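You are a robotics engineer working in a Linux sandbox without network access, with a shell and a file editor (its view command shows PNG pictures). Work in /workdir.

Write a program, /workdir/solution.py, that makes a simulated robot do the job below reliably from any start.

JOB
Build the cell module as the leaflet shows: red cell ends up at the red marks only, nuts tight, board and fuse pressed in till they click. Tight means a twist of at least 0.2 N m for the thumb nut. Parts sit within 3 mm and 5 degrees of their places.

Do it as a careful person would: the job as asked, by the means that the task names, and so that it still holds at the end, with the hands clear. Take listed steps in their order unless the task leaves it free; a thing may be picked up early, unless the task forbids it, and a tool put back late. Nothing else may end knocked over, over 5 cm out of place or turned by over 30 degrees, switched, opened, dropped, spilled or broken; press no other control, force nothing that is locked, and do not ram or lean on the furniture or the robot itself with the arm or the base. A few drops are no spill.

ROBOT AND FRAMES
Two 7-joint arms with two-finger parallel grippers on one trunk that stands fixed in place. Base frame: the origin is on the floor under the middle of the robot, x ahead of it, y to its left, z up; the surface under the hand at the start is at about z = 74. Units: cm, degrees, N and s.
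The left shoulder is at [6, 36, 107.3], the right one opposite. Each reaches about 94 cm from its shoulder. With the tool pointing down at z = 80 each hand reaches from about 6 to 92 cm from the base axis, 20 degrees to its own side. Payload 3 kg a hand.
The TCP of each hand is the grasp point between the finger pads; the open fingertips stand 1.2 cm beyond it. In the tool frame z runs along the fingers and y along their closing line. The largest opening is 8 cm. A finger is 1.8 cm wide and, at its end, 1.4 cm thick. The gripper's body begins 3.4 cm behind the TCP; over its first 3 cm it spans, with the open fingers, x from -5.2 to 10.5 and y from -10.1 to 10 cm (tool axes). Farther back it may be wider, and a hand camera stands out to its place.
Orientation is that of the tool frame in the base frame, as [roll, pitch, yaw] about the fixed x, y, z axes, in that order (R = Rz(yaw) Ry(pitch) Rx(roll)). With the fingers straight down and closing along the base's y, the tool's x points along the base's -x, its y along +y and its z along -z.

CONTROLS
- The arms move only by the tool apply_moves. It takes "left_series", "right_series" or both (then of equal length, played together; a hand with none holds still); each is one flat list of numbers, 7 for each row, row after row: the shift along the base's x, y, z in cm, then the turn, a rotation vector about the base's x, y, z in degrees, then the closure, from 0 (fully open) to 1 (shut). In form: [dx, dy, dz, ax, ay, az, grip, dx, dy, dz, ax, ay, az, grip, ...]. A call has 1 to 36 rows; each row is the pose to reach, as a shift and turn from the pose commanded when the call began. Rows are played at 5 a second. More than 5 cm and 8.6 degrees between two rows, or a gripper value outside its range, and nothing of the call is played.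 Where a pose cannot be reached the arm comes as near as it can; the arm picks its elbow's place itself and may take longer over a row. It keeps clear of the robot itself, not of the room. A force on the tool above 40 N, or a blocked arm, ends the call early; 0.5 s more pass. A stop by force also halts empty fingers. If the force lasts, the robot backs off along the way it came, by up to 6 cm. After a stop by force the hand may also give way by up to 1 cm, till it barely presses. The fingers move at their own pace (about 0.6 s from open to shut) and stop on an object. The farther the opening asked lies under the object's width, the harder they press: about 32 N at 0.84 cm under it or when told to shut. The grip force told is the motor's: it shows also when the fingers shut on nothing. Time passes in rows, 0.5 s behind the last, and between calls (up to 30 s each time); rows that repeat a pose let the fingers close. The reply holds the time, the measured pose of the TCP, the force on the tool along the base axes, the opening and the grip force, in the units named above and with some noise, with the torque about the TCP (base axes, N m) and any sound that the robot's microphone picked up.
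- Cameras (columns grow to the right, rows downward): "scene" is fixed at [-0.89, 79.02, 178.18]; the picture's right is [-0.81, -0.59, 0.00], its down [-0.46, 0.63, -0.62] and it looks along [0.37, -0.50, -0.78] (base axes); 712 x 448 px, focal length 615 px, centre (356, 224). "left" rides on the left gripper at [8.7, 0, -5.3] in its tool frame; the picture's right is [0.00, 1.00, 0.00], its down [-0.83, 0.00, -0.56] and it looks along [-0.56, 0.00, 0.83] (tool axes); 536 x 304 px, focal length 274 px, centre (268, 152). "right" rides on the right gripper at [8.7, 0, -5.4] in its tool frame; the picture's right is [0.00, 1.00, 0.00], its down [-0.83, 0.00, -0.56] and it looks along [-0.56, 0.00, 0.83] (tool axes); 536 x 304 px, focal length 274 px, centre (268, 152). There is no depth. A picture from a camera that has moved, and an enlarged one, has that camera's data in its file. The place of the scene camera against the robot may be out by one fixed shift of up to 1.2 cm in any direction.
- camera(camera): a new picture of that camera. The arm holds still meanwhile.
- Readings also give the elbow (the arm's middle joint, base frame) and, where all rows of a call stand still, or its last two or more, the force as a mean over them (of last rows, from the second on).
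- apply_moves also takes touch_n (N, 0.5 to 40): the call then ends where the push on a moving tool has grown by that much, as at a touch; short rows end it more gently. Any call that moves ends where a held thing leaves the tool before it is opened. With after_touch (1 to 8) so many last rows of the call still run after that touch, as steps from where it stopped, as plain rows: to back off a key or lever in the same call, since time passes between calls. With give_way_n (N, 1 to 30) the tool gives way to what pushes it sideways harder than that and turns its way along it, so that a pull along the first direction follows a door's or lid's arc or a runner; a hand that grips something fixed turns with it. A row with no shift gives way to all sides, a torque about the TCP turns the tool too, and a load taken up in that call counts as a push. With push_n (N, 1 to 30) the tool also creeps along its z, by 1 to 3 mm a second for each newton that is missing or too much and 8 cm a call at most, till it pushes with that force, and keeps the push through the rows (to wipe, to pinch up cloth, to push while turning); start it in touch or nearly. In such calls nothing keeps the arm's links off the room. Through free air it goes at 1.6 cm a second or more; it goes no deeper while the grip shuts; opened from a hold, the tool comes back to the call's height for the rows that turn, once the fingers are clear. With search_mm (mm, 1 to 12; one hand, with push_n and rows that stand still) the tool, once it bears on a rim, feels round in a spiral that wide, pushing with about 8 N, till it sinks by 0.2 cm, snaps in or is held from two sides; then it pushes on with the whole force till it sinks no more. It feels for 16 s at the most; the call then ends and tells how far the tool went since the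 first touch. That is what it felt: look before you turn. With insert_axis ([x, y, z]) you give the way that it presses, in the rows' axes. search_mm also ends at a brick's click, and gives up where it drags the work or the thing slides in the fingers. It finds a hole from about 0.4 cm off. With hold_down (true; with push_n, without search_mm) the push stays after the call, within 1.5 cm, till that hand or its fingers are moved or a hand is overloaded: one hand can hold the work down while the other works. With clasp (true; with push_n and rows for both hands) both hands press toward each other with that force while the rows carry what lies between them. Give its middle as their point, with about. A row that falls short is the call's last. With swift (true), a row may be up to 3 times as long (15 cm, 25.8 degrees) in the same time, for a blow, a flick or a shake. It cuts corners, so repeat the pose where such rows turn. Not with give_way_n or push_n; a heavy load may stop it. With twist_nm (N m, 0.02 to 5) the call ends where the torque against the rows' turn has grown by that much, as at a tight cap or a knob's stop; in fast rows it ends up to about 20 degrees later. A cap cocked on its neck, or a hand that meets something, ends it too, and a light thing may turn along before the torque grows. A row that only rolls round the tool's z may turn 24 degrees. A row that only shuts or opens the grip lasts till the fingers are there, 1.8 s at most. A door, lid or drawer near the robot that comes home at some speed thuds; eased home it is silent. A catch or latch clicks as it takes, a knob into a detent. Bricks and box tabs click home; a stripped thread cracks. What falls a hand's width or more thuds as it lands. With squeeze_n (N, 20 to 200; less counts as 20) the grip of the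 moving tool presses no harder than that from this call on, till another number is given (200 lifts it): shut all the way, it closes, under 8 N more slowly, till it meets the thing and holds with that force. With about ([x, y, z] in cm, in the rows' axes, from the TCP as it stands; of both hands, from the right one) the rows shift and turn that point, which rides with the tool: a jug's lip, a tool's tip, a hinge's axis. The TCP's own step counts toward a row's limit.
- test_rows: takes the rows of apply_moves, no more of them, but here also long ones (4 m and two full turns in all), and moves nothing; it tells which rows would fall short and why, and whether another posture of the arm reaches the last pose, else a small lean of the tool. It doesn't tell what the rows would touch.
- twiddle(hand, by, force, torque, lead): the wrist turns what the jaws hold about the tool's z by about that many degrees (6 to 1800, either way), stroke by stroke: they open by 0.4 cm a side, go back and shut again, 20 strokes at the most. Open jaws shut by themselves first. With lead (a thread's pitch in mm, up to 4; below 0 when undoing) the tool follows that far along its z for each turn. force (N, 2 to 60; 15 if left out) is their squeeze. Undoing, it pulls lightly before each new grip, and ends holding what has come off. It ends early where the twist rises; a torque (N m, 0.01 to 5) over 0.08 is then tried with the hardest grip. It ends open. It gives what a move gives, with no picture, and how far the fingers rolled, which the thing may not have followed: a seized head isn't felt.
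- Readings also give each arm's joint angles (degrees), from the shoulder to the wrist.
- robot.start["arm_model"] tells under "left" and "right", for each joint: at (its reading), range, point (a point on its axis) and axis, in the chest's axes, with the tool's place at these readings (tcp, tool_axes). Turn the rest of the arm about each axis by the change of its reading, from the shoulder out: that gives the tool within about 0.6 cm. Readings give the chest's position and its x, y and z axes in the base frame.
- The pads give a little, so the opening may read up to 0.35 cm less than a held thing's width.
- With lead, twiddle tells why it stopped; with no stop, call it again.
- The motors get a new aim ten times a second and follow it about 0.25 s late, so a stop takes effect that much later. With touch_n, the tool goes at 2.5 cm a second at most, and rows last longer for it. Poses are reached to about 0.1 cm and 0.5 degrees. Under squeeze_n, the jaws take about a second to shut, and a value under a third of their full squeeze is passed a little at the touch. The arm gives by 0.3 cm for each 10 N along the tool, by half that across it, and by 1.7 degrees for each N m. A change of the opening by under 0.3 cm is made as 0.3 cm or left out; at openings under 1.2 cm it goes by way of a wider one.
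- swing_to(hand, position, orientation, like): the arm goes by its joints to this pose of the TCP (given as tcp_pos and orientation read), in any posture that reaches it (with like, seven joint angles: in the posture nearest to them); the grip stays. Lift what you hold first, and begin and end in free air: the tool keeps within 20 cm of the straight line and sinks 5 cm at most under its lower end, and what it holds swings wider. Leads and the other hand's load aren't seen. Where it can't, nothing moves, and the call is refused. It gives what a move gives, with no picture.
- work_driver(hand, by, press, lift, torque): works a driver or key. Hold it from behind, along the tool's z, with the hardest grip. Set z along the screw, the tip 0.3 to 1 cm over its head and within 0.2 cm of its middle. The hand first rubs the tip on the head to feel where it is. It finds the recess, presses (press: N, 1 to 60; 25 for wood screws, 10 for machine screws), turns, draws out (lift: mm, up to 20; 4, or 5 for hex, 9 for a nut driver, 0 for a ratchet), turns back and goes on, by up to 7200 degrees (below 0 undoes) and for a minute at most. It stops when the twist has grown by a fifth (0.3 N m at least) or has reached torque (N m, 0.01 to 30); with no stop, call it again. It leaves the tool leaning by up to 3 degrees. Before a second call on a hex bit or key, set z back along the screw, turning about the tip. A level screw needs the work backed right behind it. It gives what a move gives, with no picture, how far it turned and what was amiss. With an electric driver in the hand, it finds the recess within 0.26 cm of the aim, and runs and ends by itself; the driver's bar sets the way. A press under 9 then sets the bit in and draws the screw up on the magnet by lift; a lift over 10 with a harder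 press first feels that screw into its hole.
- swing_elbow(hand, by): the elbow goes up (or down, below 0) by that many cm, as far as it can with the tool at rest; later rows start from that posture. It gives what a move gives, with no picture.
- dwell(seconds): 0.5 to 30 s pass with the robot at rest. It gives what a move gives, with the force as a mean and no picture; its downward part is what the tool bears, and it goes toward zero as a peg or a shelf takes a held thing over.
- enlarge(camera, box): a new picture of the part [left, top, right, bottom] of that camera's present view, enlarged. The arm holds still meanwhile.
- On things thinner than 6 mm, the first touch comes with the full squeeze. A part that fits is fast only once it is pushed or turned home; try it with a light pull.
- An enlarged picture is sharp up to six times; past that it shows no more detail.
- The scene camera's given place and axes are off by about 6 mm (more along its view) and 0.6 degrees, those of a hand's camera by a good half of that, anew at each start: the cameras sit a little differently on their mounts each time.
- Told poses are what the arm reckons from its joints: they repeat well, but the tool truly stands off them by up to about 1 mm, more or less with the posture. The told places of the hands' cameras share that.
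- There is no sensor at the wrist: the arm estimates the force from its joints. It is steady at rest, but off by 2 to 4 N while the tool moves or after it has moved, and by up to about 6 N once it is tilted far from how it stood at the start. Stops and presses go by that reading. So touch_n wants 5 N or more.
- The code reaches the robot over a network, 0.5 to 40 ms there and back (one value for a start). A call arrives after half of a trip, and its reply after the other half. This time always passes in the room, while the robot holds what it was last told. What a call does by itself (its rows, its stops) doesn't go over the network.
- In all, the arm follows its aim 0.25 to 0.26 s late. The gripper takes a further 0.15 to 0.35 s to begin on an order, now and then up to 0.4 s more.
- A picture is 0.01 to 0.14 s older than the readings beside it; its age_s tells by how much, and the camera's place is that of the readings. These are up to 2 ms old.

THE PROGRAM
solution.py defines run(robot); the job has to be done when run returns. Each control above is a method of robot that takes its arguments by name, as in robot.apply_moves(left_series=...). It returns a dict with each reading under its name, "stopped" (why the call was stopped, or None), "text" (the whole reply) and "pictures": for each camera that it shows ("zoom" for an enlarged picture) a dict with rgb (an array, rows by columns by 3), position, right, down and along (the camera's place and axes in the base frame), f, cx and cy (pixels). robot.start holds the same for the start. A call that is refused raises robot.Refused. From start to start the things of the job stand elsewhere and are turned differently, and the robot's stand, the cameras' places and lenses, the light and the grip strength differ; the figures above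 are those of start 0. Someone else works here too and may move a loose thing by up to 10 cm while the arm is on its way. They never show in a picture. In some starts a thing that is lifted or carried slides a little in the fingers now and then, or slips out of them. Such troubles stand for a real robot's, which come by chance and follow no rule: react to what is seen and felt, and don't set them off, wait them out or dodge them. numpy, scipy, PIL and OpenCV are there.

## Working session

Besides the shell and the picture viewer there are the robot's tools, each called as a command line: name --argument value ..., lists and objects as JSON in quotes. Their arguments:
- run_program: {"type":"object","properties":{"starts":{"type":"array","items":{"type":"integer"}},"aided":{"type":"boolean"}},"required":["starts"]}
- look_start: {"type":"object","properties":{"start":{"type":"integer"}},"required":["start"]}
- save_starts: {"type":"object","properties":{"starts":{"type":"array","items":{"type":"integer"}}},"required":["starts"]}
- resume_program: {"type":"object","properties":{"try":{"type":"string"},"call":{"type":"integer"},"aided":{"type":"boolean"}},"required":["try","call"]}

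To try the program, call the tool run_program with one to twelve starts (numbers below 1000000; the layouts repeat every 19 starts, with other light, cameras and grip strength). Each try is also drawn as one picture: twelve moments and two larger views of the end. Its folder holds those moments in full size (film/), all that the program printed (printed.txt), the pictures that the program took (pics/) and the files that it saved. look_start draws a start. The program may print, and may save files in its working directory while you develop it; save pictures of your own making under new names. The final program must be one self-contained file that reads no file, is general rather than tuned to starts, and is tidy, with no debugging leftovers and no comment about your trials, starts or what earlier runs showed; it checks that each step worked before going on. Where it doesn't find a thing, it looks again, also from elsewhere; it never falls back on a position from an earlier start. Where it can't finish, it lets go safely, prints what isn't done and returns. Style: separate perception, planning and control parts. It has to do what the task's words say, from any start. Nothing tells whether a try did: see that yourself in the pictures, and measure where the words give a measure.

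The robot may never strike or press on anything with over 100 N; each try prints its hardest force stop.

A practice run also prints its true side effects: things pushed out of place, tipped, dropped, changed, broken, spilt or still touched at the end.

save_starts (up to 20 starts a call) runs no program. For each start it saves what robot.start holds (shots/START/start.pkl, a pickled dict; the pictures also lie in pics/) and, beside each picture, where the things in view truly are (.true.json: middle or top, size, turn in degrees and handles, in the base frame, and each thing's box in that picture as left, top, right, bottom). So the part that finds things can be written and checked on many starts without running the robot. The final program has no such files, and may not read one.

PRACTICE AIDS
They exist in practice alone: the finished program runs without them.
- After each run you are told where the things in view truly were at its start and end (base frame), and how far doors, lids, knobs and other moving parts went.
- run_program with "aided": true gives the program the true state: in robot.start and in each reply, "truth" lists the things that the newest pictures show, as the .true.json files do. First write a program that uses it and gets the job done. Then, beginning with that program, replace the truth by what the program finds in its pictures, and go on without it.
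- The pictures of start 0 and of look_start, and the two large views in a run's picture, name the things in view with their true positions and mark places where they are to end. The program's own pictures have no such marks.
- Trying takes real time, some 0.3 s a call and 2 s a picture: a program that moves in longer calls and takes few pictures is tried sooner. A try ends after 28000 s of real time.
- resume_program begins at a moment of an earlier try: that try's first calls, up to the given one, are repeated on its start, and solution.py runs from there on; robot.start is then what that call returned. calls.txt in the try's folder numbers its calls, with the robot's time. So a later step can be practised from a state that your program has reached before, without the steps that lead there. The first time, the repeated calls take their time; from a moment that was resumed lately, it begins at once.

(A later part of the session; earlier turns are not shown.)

```bash
cd /workdir; cat dev/h3.py; echo ------; cat dev/h4.py; echo -----; cat runs/026_start9/printed.txt | cut -c1-420 | tail -40; echo ----; cat runs/030_start9/printed.txt | cut -c1-300 | tail -40
```

```text
def run(robot):
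    robot,job,done=begin(robot)
    def tr(arm):
        robot.camera(camera=arm.side); return [(t['name'][:6],t['centre'],t['yaw'],t['tilt'],t['foot_top_z']) for t in robot.last.get('truth',[]) if t['name'] in('protection board','fuse')]
    def st(arm): return arm.pose[:3,3]-home[:3,3],arm.reply[arm.side+'_wrist_force'],arm.opening,arm.reply.get('heard')
    seat=job.scene.empty(job.seats)[0];arm=job.arms[1];home=tool_for(seat.kind, seat.pose(job.scene), arm.hold, arm.pose)
    job.lower_in(arm,seat,home);print(st(arm))
    arm.play([arm.pose]*10,push_n=24,insert_axis=[0,0,-1.0]);print('push',st(arm));print(arm.reply['text'][-300:])
    arm.call('dwell',seconds=1.0);print('dwell',st(arm))
    arm.play([arm.pose]*2);print('still',st(arm))
    for k in range(4):
        arm.play([raised(arm.pose,0.2)]*2);print('up',st(arm))
        if arm.reply[arm.side+'_wrist_force'][2]<3: break
    thing=job.let_go(arm);job.scene.mount(thing,seat);job.inspect(arm,thing);print(tr(arm))
    save_state(job,robot,0);print('call',robot.n)
    seat=job.scene.empty(job.seats)[0]
    move=job.first_feasible(seat,False);arm=move.arm
    while move.seat is not seat:
        job.take(move);job.deliver(move);move=job.first_feasible(seat,False);arm=move.arm
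    job.take(move);home=job.line_up(arm,seat,move.place);save_state(job,robot,0);print('call',robot.n,tr(arm));arm.look(outline(arm.load),1.5)
    job.lower_in(arm,seat,home);print(st(arm),tr(arm));arm.look(outline(arm.load),1.5)
    for f in (8,14,20):
        arm.play([arm.pose]*8,push_n=f,insert_axis=[0,0,-1.0]);print(f,st(arm),tr(arm))
        if arm.reply.get('heard'): break
    arm.look(outline(arm.load),1.5)
------
def run(robot):
    robot,job,done=begin(robot)
    arm=job.arms[1]; arm.load=None; arm.asked=4.0
    def tr():
        robot.camera(camera='right'); print('  T',[(t['name'][:9],t['centre'],t['yaw'],t['tilt']) for t in robot.last.get('truth',[]) if t['name'] in('thumb nut','clamp bar','battery base')])
    def st(tag): print(tag,'yaw %.1f'%swing_and_yaw(arm.pose)[1],arm.pose[:3,3],arm.reply['right_wrist_force'],arm.reply['right_moment'],arm.opening,arm.reply['right_finger_force'])
    tr(); st('start')
    p=arm.pose
    arm.play([p@turn(z=-4),p@turn(z=-8),p@turn(z=-4),p,p,p]); st('free')
    arm.asked=0; arm.play([p]*4); st('shut')
    p=arm.pose
    for k in range(1,13):
        arm.play([p@turn(z=3*k)]*3); st('roll %d'%(3*k))
        if k%4==0: tr()
        if abs(arm.reply['right_moment'][2])>0.55: break
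    arm.set_opening(4.0); st('open'); tr()
    print([k for k in arm.reply if k not in('pictures','truth')]); print(arm.reply['text'][-600:])
-----
  T [('battery b', [60.4, -12.4, 79.4], -82.0, 0), ('clamp bar', [60.4, -12.4, 83.6], -83.0, 0), ('thumb nut', [61.7, -22.5, 84.2], -99.0, 0), ('thumb nut', [59.1, -2.3, 84.2], -108.0, 0)]
   call 595 twiddle STOP it turns too hard, or the strokes slip, at about 0.25 N m | sound None
twiddle yaw 4.8 [-0.01  0.01 -0.07] [-1.7, 0.5, 2.2] [0.06, -0.36, -0.01] 3.95 390.0 5 986.9
  T [('battery b', [60.4, -12.5, 79.4], -82.0, 0), ('clamp bar', [60.5, -12.5, 83.6], -82.0, 1), ('thumb nut', [61.8, -22.6, 84.1], -123.0, 0), ('thumb nut', [59.1, -2.3, 84.2], -108.0, 0)]
shut yaw 60.1 [-0.02 -0.01 -0.04] [-2.2, 1.3, 0.9] [-0.19, -0.35, 0.01] 2.45 None None 990.6
roll 10 yaw 50.5 [-0.02 -0.01 -0.04] [-1.3, 1.6, 1.2] [-0.05, -0.11, 0.2] 2.45 None None 991.7
roll 20 yaw 39.8 [-0.03 -0.01 -0.05] [-1.3, 2.7, 0.5] [-0.19, -0.3, 0.13] 2.48 None None 992.8
  T [('battery b', [60.4, -12.5, 79.4], -82.0, 0), ('clamp bar', [60.5, -12.4, 83.6], -82.0, 1), ('thumb nut', [61.7, -22.6, 84.1], -125.0, 0), ('thumb nut', [59.1, -2.3, 84.2], -108.0, 0)]
roll 30 yaw 30.4 [-0.04 -0.01 -0.05] [-0.9, 0.8, -0.8] [0.03, -0.09, 0.15] 2.48 None None 994.0
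roll 40 yaw 19.9 [-0.04  0.   -0.05] [-1.3, 1.7, 1.6] [-0.12, -0.17, 0.09] 2.48 None None 995.1
  T [('battery b', [60.4, -12.5, 79.4], -82.0, 0), ('clamp bar', [60.5, -12.4, 83.6], -82.0, 1), ('thumb nut', [61.7, -22.6, 84.1], -127.0, 0), ('thumb nut', [59.1, -2.3, 84.2], -108.0, 0)]
roll 50 yaw 10.1 [ 0.03  0.01 -0.05] [-1.3, 2.1, 0.5] [-0.04, -0.17, 0.22] 2.45 None None 996.2
roll 60 yaw 0.2 [ 0.    0.   -0.05] [-0.6, 4.0, 0.5] [-0.15, -0.37, 0.21] 2.45 None None 997.4
  T [('battery b', [60.4, -12.5, 79.4], -82.0, 0), ('clamp bar', [60.5, -12.4, 83.6], -82.0, 1), ('thumb nut', [61.7, -22.6, 84.1], -128.0, 0), ('thumb nut', [59.1, -2.3, 84.2], -108.0, 0)]
roll 70 yaw -9.8 [-0.02  0.   -0.05] [1.8, 3.0, 1.1] [0.06, -0.15, 0.35] 2.48 None None 998.5
roll 80 yaw -20.2 [-0.02  0.   -0.05] [-1.4, 1.9, 1.6] [-0.01, -0.2, 0.17] 2.48 None None 999.6
  T [('battery b', [60.4, -12.5, 79.4], -82.0, 0), ('clamp bar', [60.5, -12.4, 83.6], -82.0, 1), ('thumb nut', [61.7, -22.6, 84.1], -129.0, 0), ('thumb nut', [59.1, -2.3, 84.2], -108.0, 0)]
open yaw -20.2 [-0.02  0.   -0.05] [-1.5, 1.2, 1.6] [-0.03, -0.17, 0.11] 3.99 None None 1000.8
  T [('battery b', [60.4, -12.5, 79.4], -82.0, 0), ('clamp bar', [60.5, -12.4, 83.6], -82.0, 1), ('thumb nut', [61.7, -22.6, 84.1], -129.0, 0), ('thumb nut', [59.1, -2.3, 84.2], -108.0, 0)]
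  T [('battery b', [60.4, -12.5, 79.4], -82.0, 0), ('clamp bar', [60.5, -12.4, 83.6], -82.0, 1), ('thumb nut', [61.7, -22.6, 84.1], -129.0, 0), ('thumb nut', [59.1, -2.3, 84.2], -108.0, 0)]
stroke yaw -59.7 [ 0.02 -0.09 -0.05] [-3.4, -1.1, 1.4] [-0.11, -0.21, 0.09] 2.48 None None 1012.1
  T [('battery b', [60.4, -12.5, 79.4], -82.0, 0), ('clamp bar', [60.5, -12.4, 83.6], -82.0, 1), ('thumb nut', [61.7, -22.6, 84.1], -129.0, 0), ('thumb nut', [59.1, -2.3, 84.2], 132.0, 0)]
stroke yaw -59.8 [ 0.   -0.08 -0.04] [-3.0, 0.0, 1.8] [-0.19, -0.06, 0.21] 2.48 None None 1022.6
  T [('battery b', [60.4, -12.4, 79.4], -82.0, 0), ('clamp bar', [60.5, -12.4, 83.6], -82.0, 0), ('thumb nut', [61.7, -22.6, 84.1], -129.0, 0), ('thumb nut', [59.1, -2.3, 84.2], 13.0, 0)]
stroke yaw -59.8 [ 0.   -0.05 -0.01] [-1.3, 0.0, 1.6] [0.12, -0.15, 0.16] 2.45 None None 1033.5
  T [('battery b', [60.4, -12.4, 79.4], -83.0, 0), ('clamp bar', [60.5, -12.4, 83.6], -83.0, 0), ('thumb nut', [61.7, -22.6, 84.1], -129.0, 0), ('thumb nut', [59.1, -2.3, 84.1], -105.0, 0)]
   call 634 apply_moves STOP stopped in row 3 (right hand): the torque grew by the amount asked; the commanded pose is now the measured one | sound None
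stroke yaw 51.1 [-0.01 -0.08  0.05] [-1.4, 1.2, 0.9] [-0.17, -0.24, 0.15] 2.48 None None 1040.9
  T [('battery b', [60.4, -12.4, 79.4], -83.0, 0), ('clamp bar', [60.5, -12.4, 83.6], -83.0, 0), ('thumb nut', [61.7, -22.6, 84.1], -129.0, 0), ('thumb nut', [59.1, -2.3, 84.1], -102.0, 0)]
open yaw 51.1 [-0.01 -0.08  0.05] [-0.9, 1.3, 0.2] [-0.08, -0.22, 0.14] 3.99 None None 1042.1
  T [('battery b', [60.4, -12.4, 79.4], -83.0, 0), ('clamp bar', [60.5, -12.4, 83.6], -83.0, 0), ('thumb nut', [61.7, -22.6, 84.1], -129.0, 0), ('thumb nut', [59.1, -2.3, 84.1], -102.0, 0)]
call 638
----
   call 689 apply_moves STOP stopped in row 4 (right hand): touch | sound None
  seat True 0.38 [-2.3, 1.4, 3.0] [0.01 0.04]
(array([0.01, 0.04, 0.38]), [-2.3, 1.4, 3.0], 3.33, None)
   call 690 apply_moves STOP  | sound snap
push (array([ 0.03, -0.01,  0.24]), [-9.4, -2.6, 22.9], 3.33, 'snap')
er_force: 28.1
right_joint angles: [7.5, 28.3, 18.2, 115.6, -14.5, 38.7, -62.3]
right_elbow: [27.4, -30.59, 131.42]
right joints allow a turn about the tool's z of: [220.0, -170.0]
chest position: [-0.06, 0.0, 107.29]
chest axes: [[1.0, 0.0, 0.0006], [0.0, 1.0, 0.0], [-0.0006, 0.0, 1.0]]
heard: snap
dwell (array([ 0.04, -0.01,  0.24]), [-9.2, -2.5, 22.8], 3.33, None)
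still (array([ 0.04, -0.01,  0.24]), [-9.0, -2.5, 22.7], 3.33, None)
up (array([ 0.04, -0.01,  0.24]), [-8.8, -2.2, 20.7], 3.33, None)
up (array([0.05, 0.  , 0.24]), [-7.5, -1.4, 16.7], 3.33, None)
up (array([0.05, 0.  , 0.24]), [-5.6, -0.4, 12.1], 3.33, None)
up (array([0.05, 0.  , 0.24]), [-3.6, 0.7, 6.5], 3.33, None)
  [1]  inspect 2 0.41 [-0.02  0.05 -0.03 -0.38 -0.51 -0.07]
[('protec', [60.3, -10.4, 84.4], -83.0, 0, [83.7, 85.0]), ('fuse', [78.1, -49.7, 74.4], 82.0, 90, [74.0, 74.9])]
call 705
  [2]  look fuse 2 strange 1.3 share 0.87 [-0.02  0.05 -0.05] [ 78.22 -49.18  74.41] 91
  gripped right 2.83 [0.  0.  1.6] (2, 2.9, 180, 0, 0, 0, 0.0, 0.0) [0.03 0.03 0.02]
  [3]  hold 0.60 [-0.01  0.01 -0.06] [ 0.11  1.46 -0.11]
  put down False -0.007359167900077068
  [4]  look fuse 2 strange 0.0 share 0.91 [-0.    0.09 -0.04] [ 54.   -32.91  74.39] 91
  gripped right 2.83 [0.  0.  1.8] (2, 2.9, 0, 50, 0.0, 0.0, 0.0, 0.0) [ 0.02 -0.   -0.02]
  [5]  place clamp bar 1 0.62 [-0.04  0.07 -0.02 -0.    0.01  0.05]
  [6]  hold 0.98 [ 0.1  -0.   -0.02] [ 0.   -1.52 -0.  ]
call 753 [('protec', [60.3, -10.4, 84.4], -83.0, 0, [83.7, 85.0]), ('fuse', [61.2, -17.9, 86.5], -82.0, 0, [84.9, 88.0])]
   call 757 apply_moves STOP stopped in row 6 (right hand): touch | sound None
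  seat True 0.50 [-0.4, 1.6, 1.4] [ 0.08 -0.03]
(array([ 0.08, -0.03,  0.5 ]), [-0.4, 1.6, 1.4], 2.83, None) [('protec', [60.3, -10.4, 84.4], -83.0, 0, [83.7, 85.0]), ('fuse', [61.3, -17.9, 85.6], -82.0, 1, [84.0, 87.1])]
8 (array([ 0.09, -0.05,  0.49]), [-1.1, 0.4, 7.9], 2.83, None) [('protec', [60.3, -10.4, 84.4], -83.0, 0, [83.7, 85.0]), ('fuse', [61.4, -17.9, 85.6], -82.0, 0, [84.0, 87.1])]
14 (array([ 0.07, -0.08,  0.39]), [-3.0, 0.3, 15.0], 2.83, None) [('protec', [60.3, -10.4, 84.4], -83.0, 0, [83.7, 85.0]), ('fuse', [61.4, -17.9, 85.5], -82.0, 0, [83.9, 87.0])]
   call 764 apply_moves STOP  | sound snap
20 (array([ 0.09, -0.06, -0.01]), [-3.2, 1.2, 20.4], 2.83, 'snap') [('protec', [60.3, -10.4, 84.4], -83.0, 0, [83.7, 85.0]), ('fuse', [61.4, -17.9, 85.0], -82.0, 0, [83.5, 86.6])]
```

```bash
cd /workdir; for r in 022 023 024 025; do echo "#### $r"; cat runs/${r}_start9/printed.txt | cut -c1-330 | tail -16; done; cat dev/tools.py dev/show.py dev/refit.py dev/t_plan.py
```

```text
#### 022
left_grip_width: 2.55
left_finger_force: 0.0
left_joint angles: [117.7, 42.2, -142.4, 141.7, 24.8, 75.5, -39.1]
left_elbow: [2.8, 19.1, 135.11]
right_tcp_pos: [58.96, -2.15, 84.82]
right_orientation: [-179.8, 0.1, 81.4]
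right_wrist_force: [-0.4, 0.4, 2.0]
right_mean force: [-0.27, 0.18, 1.98]
right_moment: [-0.16, -0.09, 0.01]
right_grip_width: 3.88
right_finger_force: 0.0
right_joint angles: [54.5, 33.7, -23.1, 108.9, 19.3, 41.4, 118.8]
right_elbow: [22.49, -18.5, 129.39]
chest position: [0.01, 
height [-0.01  0.13  0.1 ] (array([-0.07,  0.21,  0.  ]), -98.60017453314673) (array([ 0.15, -0.97,  0.  ]), 52.73932896941706) 3.88
{'stopped': None, 'time_s': 916.5, 'left_tcp_pos': [42.02, 46.79, 111.99], 'left_orientation': [179.8, -0.2, -179.9], 'left_wrist_force': [-1.5, -1.1, -0.4], 'left_mean force': [-1.4, -1.26, -0.45], 'left_moment': [0.18, -0.12, 0.07], 'left_grip_width': 2.55, 'left_finger_force': 0.0, 'left_joint angles': [117.7, 42.2, -142.4, 1
#### 023
  T {'name': 'battery base', 'centre': [60.4, -12.4, 79.4], 'size': [23.2, 9.2, 10.8], 'yaw': -82.0, 'tilt': 0, 'foot_top_z': [74.0, 84.8]}
  T {'name': 'long contact strip', 'centre': [58.4, -12.7, 82.5], 'size': [17.6, 2.7, 1.4], 'yaw': -82.0, 'tilt': 5, 'foot_top_z': [81.1, 83.9]}
  T {'name': 'short contact strip', 'centre': [62.1, -10.9, 82.4], 'size': [15.1, 2.7, 1.4], 'yaw': 98.0, 'tilt': 4, 'foot_top_z': [81.1, 83.7]}
  T {'name': 'clamp bar', 'centre': [60.3, -12.3, 84.2], 'size': [22.7, 4.8, 2.1], 'yaw': -82.0, 'tilt': 5, 'foot_top_z': [82.3, 86.2]}
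  T {'name': 'thumb nut', 'centre': [46.4, 1.2, 74.7], 'size': [2.5, 2.5, 1.4], 'yaw': -75.0, 'tilt': 0, 'foot_top_z': [74.0, 75.4]}
  T {'name': 'thumb nut', 'centre': [59.0, -2.3, 84.1], 'size': [2.5, 2.5, 1.4], 'yaw': -44.0, 'tilt': 0, 'foot_top_z': [83.4, 84.8]}
  T {'name': 'protection board', 'centre': [64.6, -31.3, 74.6], 'size': [8.4, 3.4, 1.3], 'yaw': -90.0, 'tilt': 0, 'foot_top_z': [74.0, 75.3]}
  T {'name': 'fuse', 'centre': [78.1, -49.7, 74.4], 'size': [0.9, 2.9, 3.1], 'yaw': 82.0, 'tilt': 90, 'foot_top_z': [74.0, 74.9]}
  T {'name': 'battery base', 'centre': [60.4, -12.4, 79.4], 'size': [23.2, 9.2, 10.8], 'yaw': -82.0, 'tilt': 0, 'foot_top_z': [74.0, 84.8]}
  T {'name': 'long contact strip', 'centre': [58.4, -12.7, 82.5], 'size': [17.6, 2.7, 1.4], 'yaw': -82.0, 'tilt': 5, 'foot_top_z': [81.1, 83.9]}
  T {'name': 'short contact strip', 'centre': [62.1, -10.9, 82.4], 'size': [15.1, 2.7, 1.4], 'yaw': 98.0, 'tilt': 4, 'foot_top_z': [81.1, 83.7]}
  T {'name': 'clamp bar', 'centre': [60.3, -12.3, 84.2], 'size': [22.7, 4.8, 2.1], 'yaw': -82.0, 'tilt': 5, 'foot_top_z': [82.3, 86.2]}
#### 024
['stopped', 'text', 'time_s', 'left_tcp_pos', 'left_orientation', 'left_wrist_force', 'left_mean force', 'left_moment', 'left_grip_width', 'left_finger_force', 'left_joint angles', 'left_elbow', 'right_tcp_pos', 'right_orientation', 'right_wrist_force', 'right_mean force', 'right_moment', 'right_grip_width', 'right_finger_force'
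: 0.1
left_joint angles: [117.9, 42.1, -142.5, 141.7, 24.6, 75.4, -39.0]
left_elbow: [2.79, 19.2, 135.09]
right_tcp_pos: [58.98, -2.25, 84.84]
right_orientation: [-179.9, 0.4, 164.7]
right_wrist_force: [-0.8, 1.5, 1.8]
right_mean force: [-0.7, 1.1, 1.71]
right_moment: [-0.12, -0.28, 0.04]
right_grip_width: 3.95
right_finger_force: 0.1
right_joint angles: [36.4, 31.1, -4.0, 109.9, 2.7, 38.9, 46.1]
right_elbow: [25.22, -22.6, 130.09]
right joints allow a turn about the tool's z of: [100.0, -290.0]
chest position: [0.01, -0.0, 107.3]
chest axes: [[1.0, 0.0, 0.0], [0.0, 1.0, 0.0], [0.0, 0.0, 1.0]]
#### 025
  T [('battery b', [60.4, -12.4, 79.4], -82.0, 0), ('clamp bar', [60.5, -12.4, 83.6], -82.0, 0), ('thumb nut', [46.4, 1.2, 74.7], -75.0, 0), ('thumb nut', [59.1, -2.3, 84.2], -108.0, 0)]
call 560
  [4]  look nut 1 strange 0.0 share 0.82 [-0.17  0.02  0.01] [46.33  1.2  73.98] 0
  gripped right 2.48 [0.  0.  1.4] (None, 2.54, 45, 0.0, 0.0, 0.0, 0.0, 0.0) [ 0.04 -0.01  0.04]
  [5]  place clamp bar 2 0.74 [-0.03 -0.05  0.04  0.    0.02 -0.23]
  [6]  hold 0.94 [ 0.05  0.   -0.  ] [-0.    0.08  0.01]
call 582
   call 584 apply_moves STOP stopped in row 5 (right hand): touch | sound None
  seat True 0.53 [-2.2, 0.5, 1.1] [-0.06  0.04]
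on yaw 22.7 [-0.06  0.04  0.53] [-2.2, 0.5, 1.1] [-0.14, -0.31, 0.14] 2.48 -9.4 None None 818.1
  T [('battery b', [60.4, -12.4, 79.4], -82.0, 0), ('clamp bar', [60.5, -12.4, 83.6], -82.0, 0), ('thumb nut', [61.8, -22.5, 84.7], -98.0, 0), ('thumb nut', [59.1, -2.3, 84.2], -108.0, 0)]
twiddle 56s yaw 21.9 [-0.04 -0.    0.28] [0.4, 1.2, 1.2] [-0.07, 0.02, -0.01] 3.88 -7.1 900.0 7 879.7
  T [('battery b', [60.4, -12.4, 79.4], -82.0, 0), ('clamp bar', [60.5, -12.4, 83.6], -82.0, 0), ('thumb nut', [61.8, -22.5, 84.5], 82.0, 0), ('thumb nut', [59.1, -2.3, 84.2], -108.0, 0)]
twiddle 60s yaw 21.8 [-0.05 -0.    0.04] [-1.7, 1.7, 0.3] [-0.06, -0.26, 0.01] 3.88 -7.6 900.0 7 942.1
  T [('battery b', [60.4, -12.4, 79.4], -82.0, 0), ('clamp bar', [60.4, -12.4, 83.6], -83.0, 0), ('thumb nut', [61.7, -22.5, 84.2], -99.0, 0), ('thumb nut', [59.1, -2.3, 84.2], -108.0, 0)]
call 590
import glob,pickle,json,sys,time,os
for f in sorted(glob.glob('/workdir/src/*.py')): exec(compile(open(f).read(),f,'exec'))
np.set_printoptions(precision=3,suppress=True,linewidth=160)
def loadpic(run,n,mount=None):
    f=glob.glob(f'/workdir/runs/{run}*/pics/{n:03d}_*.png')[0]
    c=json.load(open(f[:-4]+'.json'));c['rgb']=cv2.imread(f)[...,::-1].copy()
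    return Picture(c,mount or Mount())
def loadlog(s): return pickle.load(open(glob.glob(f'/workdir/runs/00[67]_start{s}/log.pkl')[0],'rb'))
def draw(pic,bodies,others=(),sc=2,crop=True,rot=True,gamma=0.75):
    im=cv2.resize(pic.rgb[...,::-1],None,fx=sc,fy=sc,interpolation=cv2.INTER_CUBIC)
    im=(255*(im/255.)**gamma).astype(np.uint8);al=[]
    for b in bodies:
        e=Edges(pic,b,[*bodies,*others]);e.match(3);er=e.errors()[0];px,_=e.locate();al.append(px)
        for p,f,r in zip(px,e.found,er):
            cv2.circle(im,(int(p[0]*sc),int(p[1]*sc)),1,(0,255,0) if f and abs(r)<1.2 else (255,0,255),-1)
    al=np.vstack(al)
    if crop and len(al):
        a=np.maximum(0,(al.min(0)-12)*sc).astype(int);b=((al.max(0)+12)*sc).astype(int);im=im[a[1]:b[1],a[0]:b[0]]
    return im[::-1,::-1].copy() if rot else im
def sheet(ims,name='a',W=1600):
    rows=[];row=[];w=0
    for im in ims:
        if row and w+im.shape[1]>W: rows.append(row);row=[];w=0
        row.append(im);w+=im.shape[1]
    rows.append(row);W=max(sum(i.shape[1] for i in r) for r in rows);out=[]
    for r in rows:
        H=max(i.shape[0] for i in r);M=np.zeros((H,W,3),np.uint8);x=0
        for i in r: M[:i.shape[0],x:x+i.shape[1]]=i;x+=i.shape[1]
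        out.append(M)
    cv2.imwrite(f'/workdir/v/{name}.png',np.vstack(out))
def ortho(pic,pose,xr,yr,s=40,gamma=0.65):
    xs=np.arange(xr[0],xr[1],1/s);ys=np.arange(yr[1],yr[0],-1/s);X,Y=np.meshgrid(xs,ys)
    uv=(pic.project(apply(pose,np.stack([X,Y,0*X],-1)))-.5).astype(np.float32)
    im=cv2.remap(pic.rgb[...,::-1].copy(),uv[...,0],uv[...,1],cv2.INTER_CUBIC);im=(255*(im/255.)**gamma).astype(np.uint8)
    for x in range(int(np.ceil(xr[0])),int(xr[1])+1):
        cv2.putText(im,str(x),(int((x-xr[0])*s)-4,10),0,.35,(0,255,255),1)
        for y in range(int(np.ceil(yr[0])),int(yr[1])+1): cv2.drawMarker(im,(int(round((x-xr[0])*s)),int(round((yr[1]-y)*s))),(0,255,255),0,5)
    for y in range(int(np.ceil(yr[0])),int(yr[1])+1): cv2.putText(im,str(y),(0,int((yr[1]-y)*s)+4),0,.35,(0,255,255),1)
    return im
def refine(maker,par,free,groups,iters=5,reach0=8,spacing=.25,verbose=True,mounts=False):
    """groups: list of (pictures, body, body spread, others). Refines geometry parameters."""
    def pts(sh,ref):
        out=[]
        for (s,e,*_),(s0,e0,*_) in zip(sh.edges,ref.edges):
            n=max(1,round(length(e0-s0)/spacing));out.append(s+(e-s)*((np.arange(n)+.5)/n)[:,None])
        return np.vstack(out)
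    for it in range(iters):
        sh=Shape(maker(**par),spacing);D=[(pts(Shape(maker(**{**par,k:par[k]+1e-3}),spacing),sh)-sh.points)/1e-3 for k in free]
        mts=list({id(p.mount):p.mount for g in groups for p in g[0]}.values()) if mounts else [];reach=max(2.5,reach0*0.65**it);n=len(free)+6*len(groups)+6*len(mts);S=[];Er=[];W=[]
        pri=np.concatenate([np.full(len(free),1/.3**2)]+[1/np.square(g[2]) for g in groups]+[1/np.square([.5]*3+[.5]*3) for m in mts])
        for gi,(pics,b,sp,oth) in enumerate(groups):
            b.shape=sh
            for p in pics:
                e=Edges(p,b,oth);e.match(reach);er,jb,jc=e.errors();J=np.zeros((len(er),n))
                for k in range(len(free)): J[:,k]=(jb[:,:3]*D[k][e.index]).sum(1)
                if mts: J[:,len(free)+6*len(groups)+6*mts.index(p.mount):][:,:6]=jc
                J[:,len(free)+6*gi:][:,:6]=jb;S.append(J);Er.append(er);W.append(e.found*e.trust)
        J=np.vstack(S);er=np.concatenate(Er);w0=np.concatenate(W);x=np.zeros(n)
        for soft in(1,.6,.4,.3,.3):
            w=w0/(1+((er-J@x)/(soft*reach))**2)**2;x=np.linalg.solve(J.T@(J*w[:,None])+np.diag(pri),J.T@(w*er))
        for k,m in enumerate(mts): m.pose=nudged(m.pose,x[len(free)+6*len(groups)+6*k:][:6])
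        for k,name in enumerate(free): par[name]+=x[k]
        for gi,g in enumerate(groups): g[1].pose=nudged(g[1].pose,x[len(free)+6*gi:][:6])
    sh=Shape(maker(**par),spacing)
    for g in groups: g[1].shape=sh
    if verbose: print({k:round(float(v),3) for k,v in par.items()},'med err',np.median(np.abs(er-J@x)[w0>0]).round(2))
def calib(s,side,extra=(),verbose=True):
    log,tr=loadlog(s);b=tr[0];m=Mount()
    pics=[Picture(c,m) for t,sd,c,_ in log if sd==side]
    for p in extra: p.mount=m
    pics+=list(extra)
    B=Body(BASE.shape,flat_pose(*b['centre'][:2],b['yaw']))
    sp={B:[.5,.5,.1,.05,.05,1],m:[.2,.2,.5]+[.3]*3}
    fit(pics,sp,reach=.6,rounds=6)
    sc=fit(pics,sp,reach=.1,rounds=3)
    if verbose: print(s,side,round(sc,2),B.position-[*b['centre'][:2],74],round(wrap(yaw_of(B.pose)-b['yaw']),2),offset_from(np.eye(4),m.pose))
    return m,B

def toolpose(r,side):
    T=shift(*r[side+'_tcp_pos']);T[:3,:3]=Rotation.from_euler('xyz',r[side+'_orientation'],degrees=True).as_matrix();return T
def wire(pic,bodies,sc=2,col=(0,255,0),im=None):
    if im is None: im=cv2.resize(pic.rgb[...,::-1],None,fx=sc,fy=sc,interpolation=cv2.INTER_CUBIC)
    for b in bodies:
        if not hasattr(b.shape,'points'): px=pic.project(apply(b.pose,b.shape.wire))
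        else: px=Edges(pic,b,bodies).locate()[0]
        for p in px[pic.shows(px)]: im[int(p[1]*sc),int(p[0]*sc)]=col
    return im
class FakeArm:
    def __init__(s,side):
        st=pickle.load(open('/workdir/shots/0/start.pkl','rb'));s.side=side;s.parked=False
        s.reach=Reach(st['arm_model'][side],np.array(st['chest position']))
def loadscene(s):
    lo,hi,T=pickle.load(open('/workdir/dev/scenes.pkl','rb'))[s];S=Scene();S.set_table(lo,hi)
    K={k.name:k for k in globals().values() if isinstance(k,Kind)}
    for n,p in T:
        t=Thing(K[n],p);a={'leaflet':'leaflet','base':'base','tray':'tray','fuse stand':'stand'}.get(n)
        if a: setattr(S,a,t)
        else: S.loose.append(t)
    return S
def topview(S,extra=(),sc=5,label=''):
    lo,hi=S.low-3,S.high+3;im=np.full((int((hi[0]-lo[0])*sc),int((hi[1]-lo[1])*sc),3),60,np.uint8)
    px=lambda p:np.int32(np.round(np.column_stack([(hi[1]-p[:,1])*sc,(hi[0]-p[:,0])*sc])*8))
    cv2.fillConvexPoly(im,px(np.array([[S.low[0],S.low[1]],[S.low[0],S.high[1]],[S.high[0],S.high[1]],[S.high[0],S.low[1]]])),(162,135,102),shift=3)
    L=[]
    for t in S.things():
        for p in t.shape.prisms:
            c=apply(t.pose@p.pose,[(*o,z) for o in p.outline for z in(p.low,p.high)]);L.append((c[:,2].max(),c,p.paint))
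    for _,c,pa in sorted(L,key=lambda x:x[0]): cv2.fillConvexPoly(im,cv2.convexHull(px(c)),PAINTS[pa][0][::-1],cv2.LINE_AA,3)
    for t in extra:
        for p in t.shape.prisms[:-1]:
            c=apply(t.pose@p.pose,[(*o,z) for o in p.outline for z in(p.low,p.high)]);cv2.polylines(im,[cv2.convexHull(px(c))],True,(0,255,255),1,cv2.LINE_AA,3)
    cv2.putText(im,str(label),(4,16),0,.6,(0,255,255),2);return im
KINDS={k.name:k for k in list(globals().values()) if isinstance(k,Kind)}
def loadstate(run,n):
    st=pickle.load(open(glob.glob(f'/workdir/runs/{run}*/state{n:04d}.pkl')[0],'rb'));S=Scene();T=lambda t:t and Thing(KINDS[t[0]],t[1])
    S.set_table(st['low'],st['high']);S.leaflet,S.base,S.tray,S.stand=map(T,st['fixed']);S.loose=list(map(T,st['loose']))
    N={t.name:t for t in assembly_order(S.base,np.array([6,36,107.]))}
    for t,n in zip(st['mounted'],st['seats']): S.mount(T(t),N[n])
    return S,st,[N[n] for n in st['order']]
def runpics(run,st,nums):
    out=[]
    for n in nums:
        f=glob.glob(f'/workdir/runs/{run}*/pics/{n:03d}_*.png')[0];a=st['arms'][int('right' in f)];m=Mount();m.pose=a['mount']
        p=loadpic(run,n,m);p.told=shift(*-a['bias'])@p.told;p.riders=[Body(finger_shape(8.),p.told@inverse(CAMERA))];out.append(p)
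    return out
exec(open('/workdir/dev/tools.py').read())
K={k.name:k for k in list(globals().values()) if isinstance(k,Kind)}
def loadfit(run,n):
    d=pickle.load(open(glob.glob(f'/workdir/runs/{run}*/fit{int(n):03d}.pkl')[0],'rb'));pics=[]
    for c in d['pics']:
        m=Mount();m.pose=c['mount'];pics.append(Picture(c,m,[Body(finger_shape(round(c['open'],1)),c['tool'])]+[Thing(K[a],b) for a,b in c.get('riders',[])]))
    for p in pics: p.riders=[r for r in p.riders]
    return pics,[Thing(K[n],a) for n,b,a,_ in d['free']],[Thing(K[n],p) for n,p in d['others']],d
if __name__=='__main__':
    os.system("rm -f /workdir/v/a.png")
    ims=[]
    for n in sys.argv[3:]:
        pics,free,oth,d=loadfit(sys.argv[1],n)
        for p in pics: ims.append(draw(p,free,oth,sc=float(sys.argv[2]),crop=False))
    sheet(ims)
# refit.py RUN scale n...: repeats saved fits with the present models
import sys;A=sys.argv[1:];sys.argv=['x'];__name__='x'
exec(open('/workdir/dev/show.py').read());os.system("rm -f /workdir/v/a.png")
ims=[]
for n in A[2:]:
    pics,free,oth,d=loadfit(A[0],n)
    for b,f in zip(free,d['free']): b.pose=f[1]
    sh=fit(pics,{b:f[3] for b,f in zip(free,d['free'])},oth,d['reach'],8)
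    print(n,'%.2f'%sh,[(b.kind.name,b.position,offset_from(f[1],b.pose)) for b,f in zip(free,d['free'])][-1])
    ims+=[draw(p,free,oth,sc=float(A[1]),crop=False) for p in pics]
sheet(ims,W=1300)
exec(open('/workdir/dev/tools.py').read())
arms=[FakeArm('left'),FakeArm('right')]
for s in map(int,sys.argv[1:]):
    S=loadscene(s);txt=[];T0=time.time()
    for seat in assembly_order(S.base,arms[0].reach.shoulder):
        w=[]
        for k in range(5):
            t0=time.time();ms=next(Planner(S,arms).choices(seat),None)
            if not ms: w.append('NONE %.0fs'%(time.time()-t0));break
            m=ms[0];g=m.grip;m.thing.pose=m.goal
            if m.seat is seat:
                S.loose.remove(m.thing);S.mount(m.thing)
                w.append(m.arm.side[0].upper()+('%.0f'%m.cost if m.cost>2.5 else ''));break
            w.append('%s(%s s%d l%d a%d r%d c%.1f %.0fs)'%(m.arm.side[0],'st' if m.seat else '%.0f,%.0f'%tuple(m.goal[:2,3]),g.spin,g.lean,g.askew,g.roll,m.cost,time.time()-t0))
        txt.append(('' if seat.kind is CELL else seat.kind.name[:4]+':')+''.join(w))
        if w[-1][0]=='N' and seat.kind is BAR: break
    print(s,'%.0fs'%(time.time()-T0),' '.join(txt),flush=True)
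```

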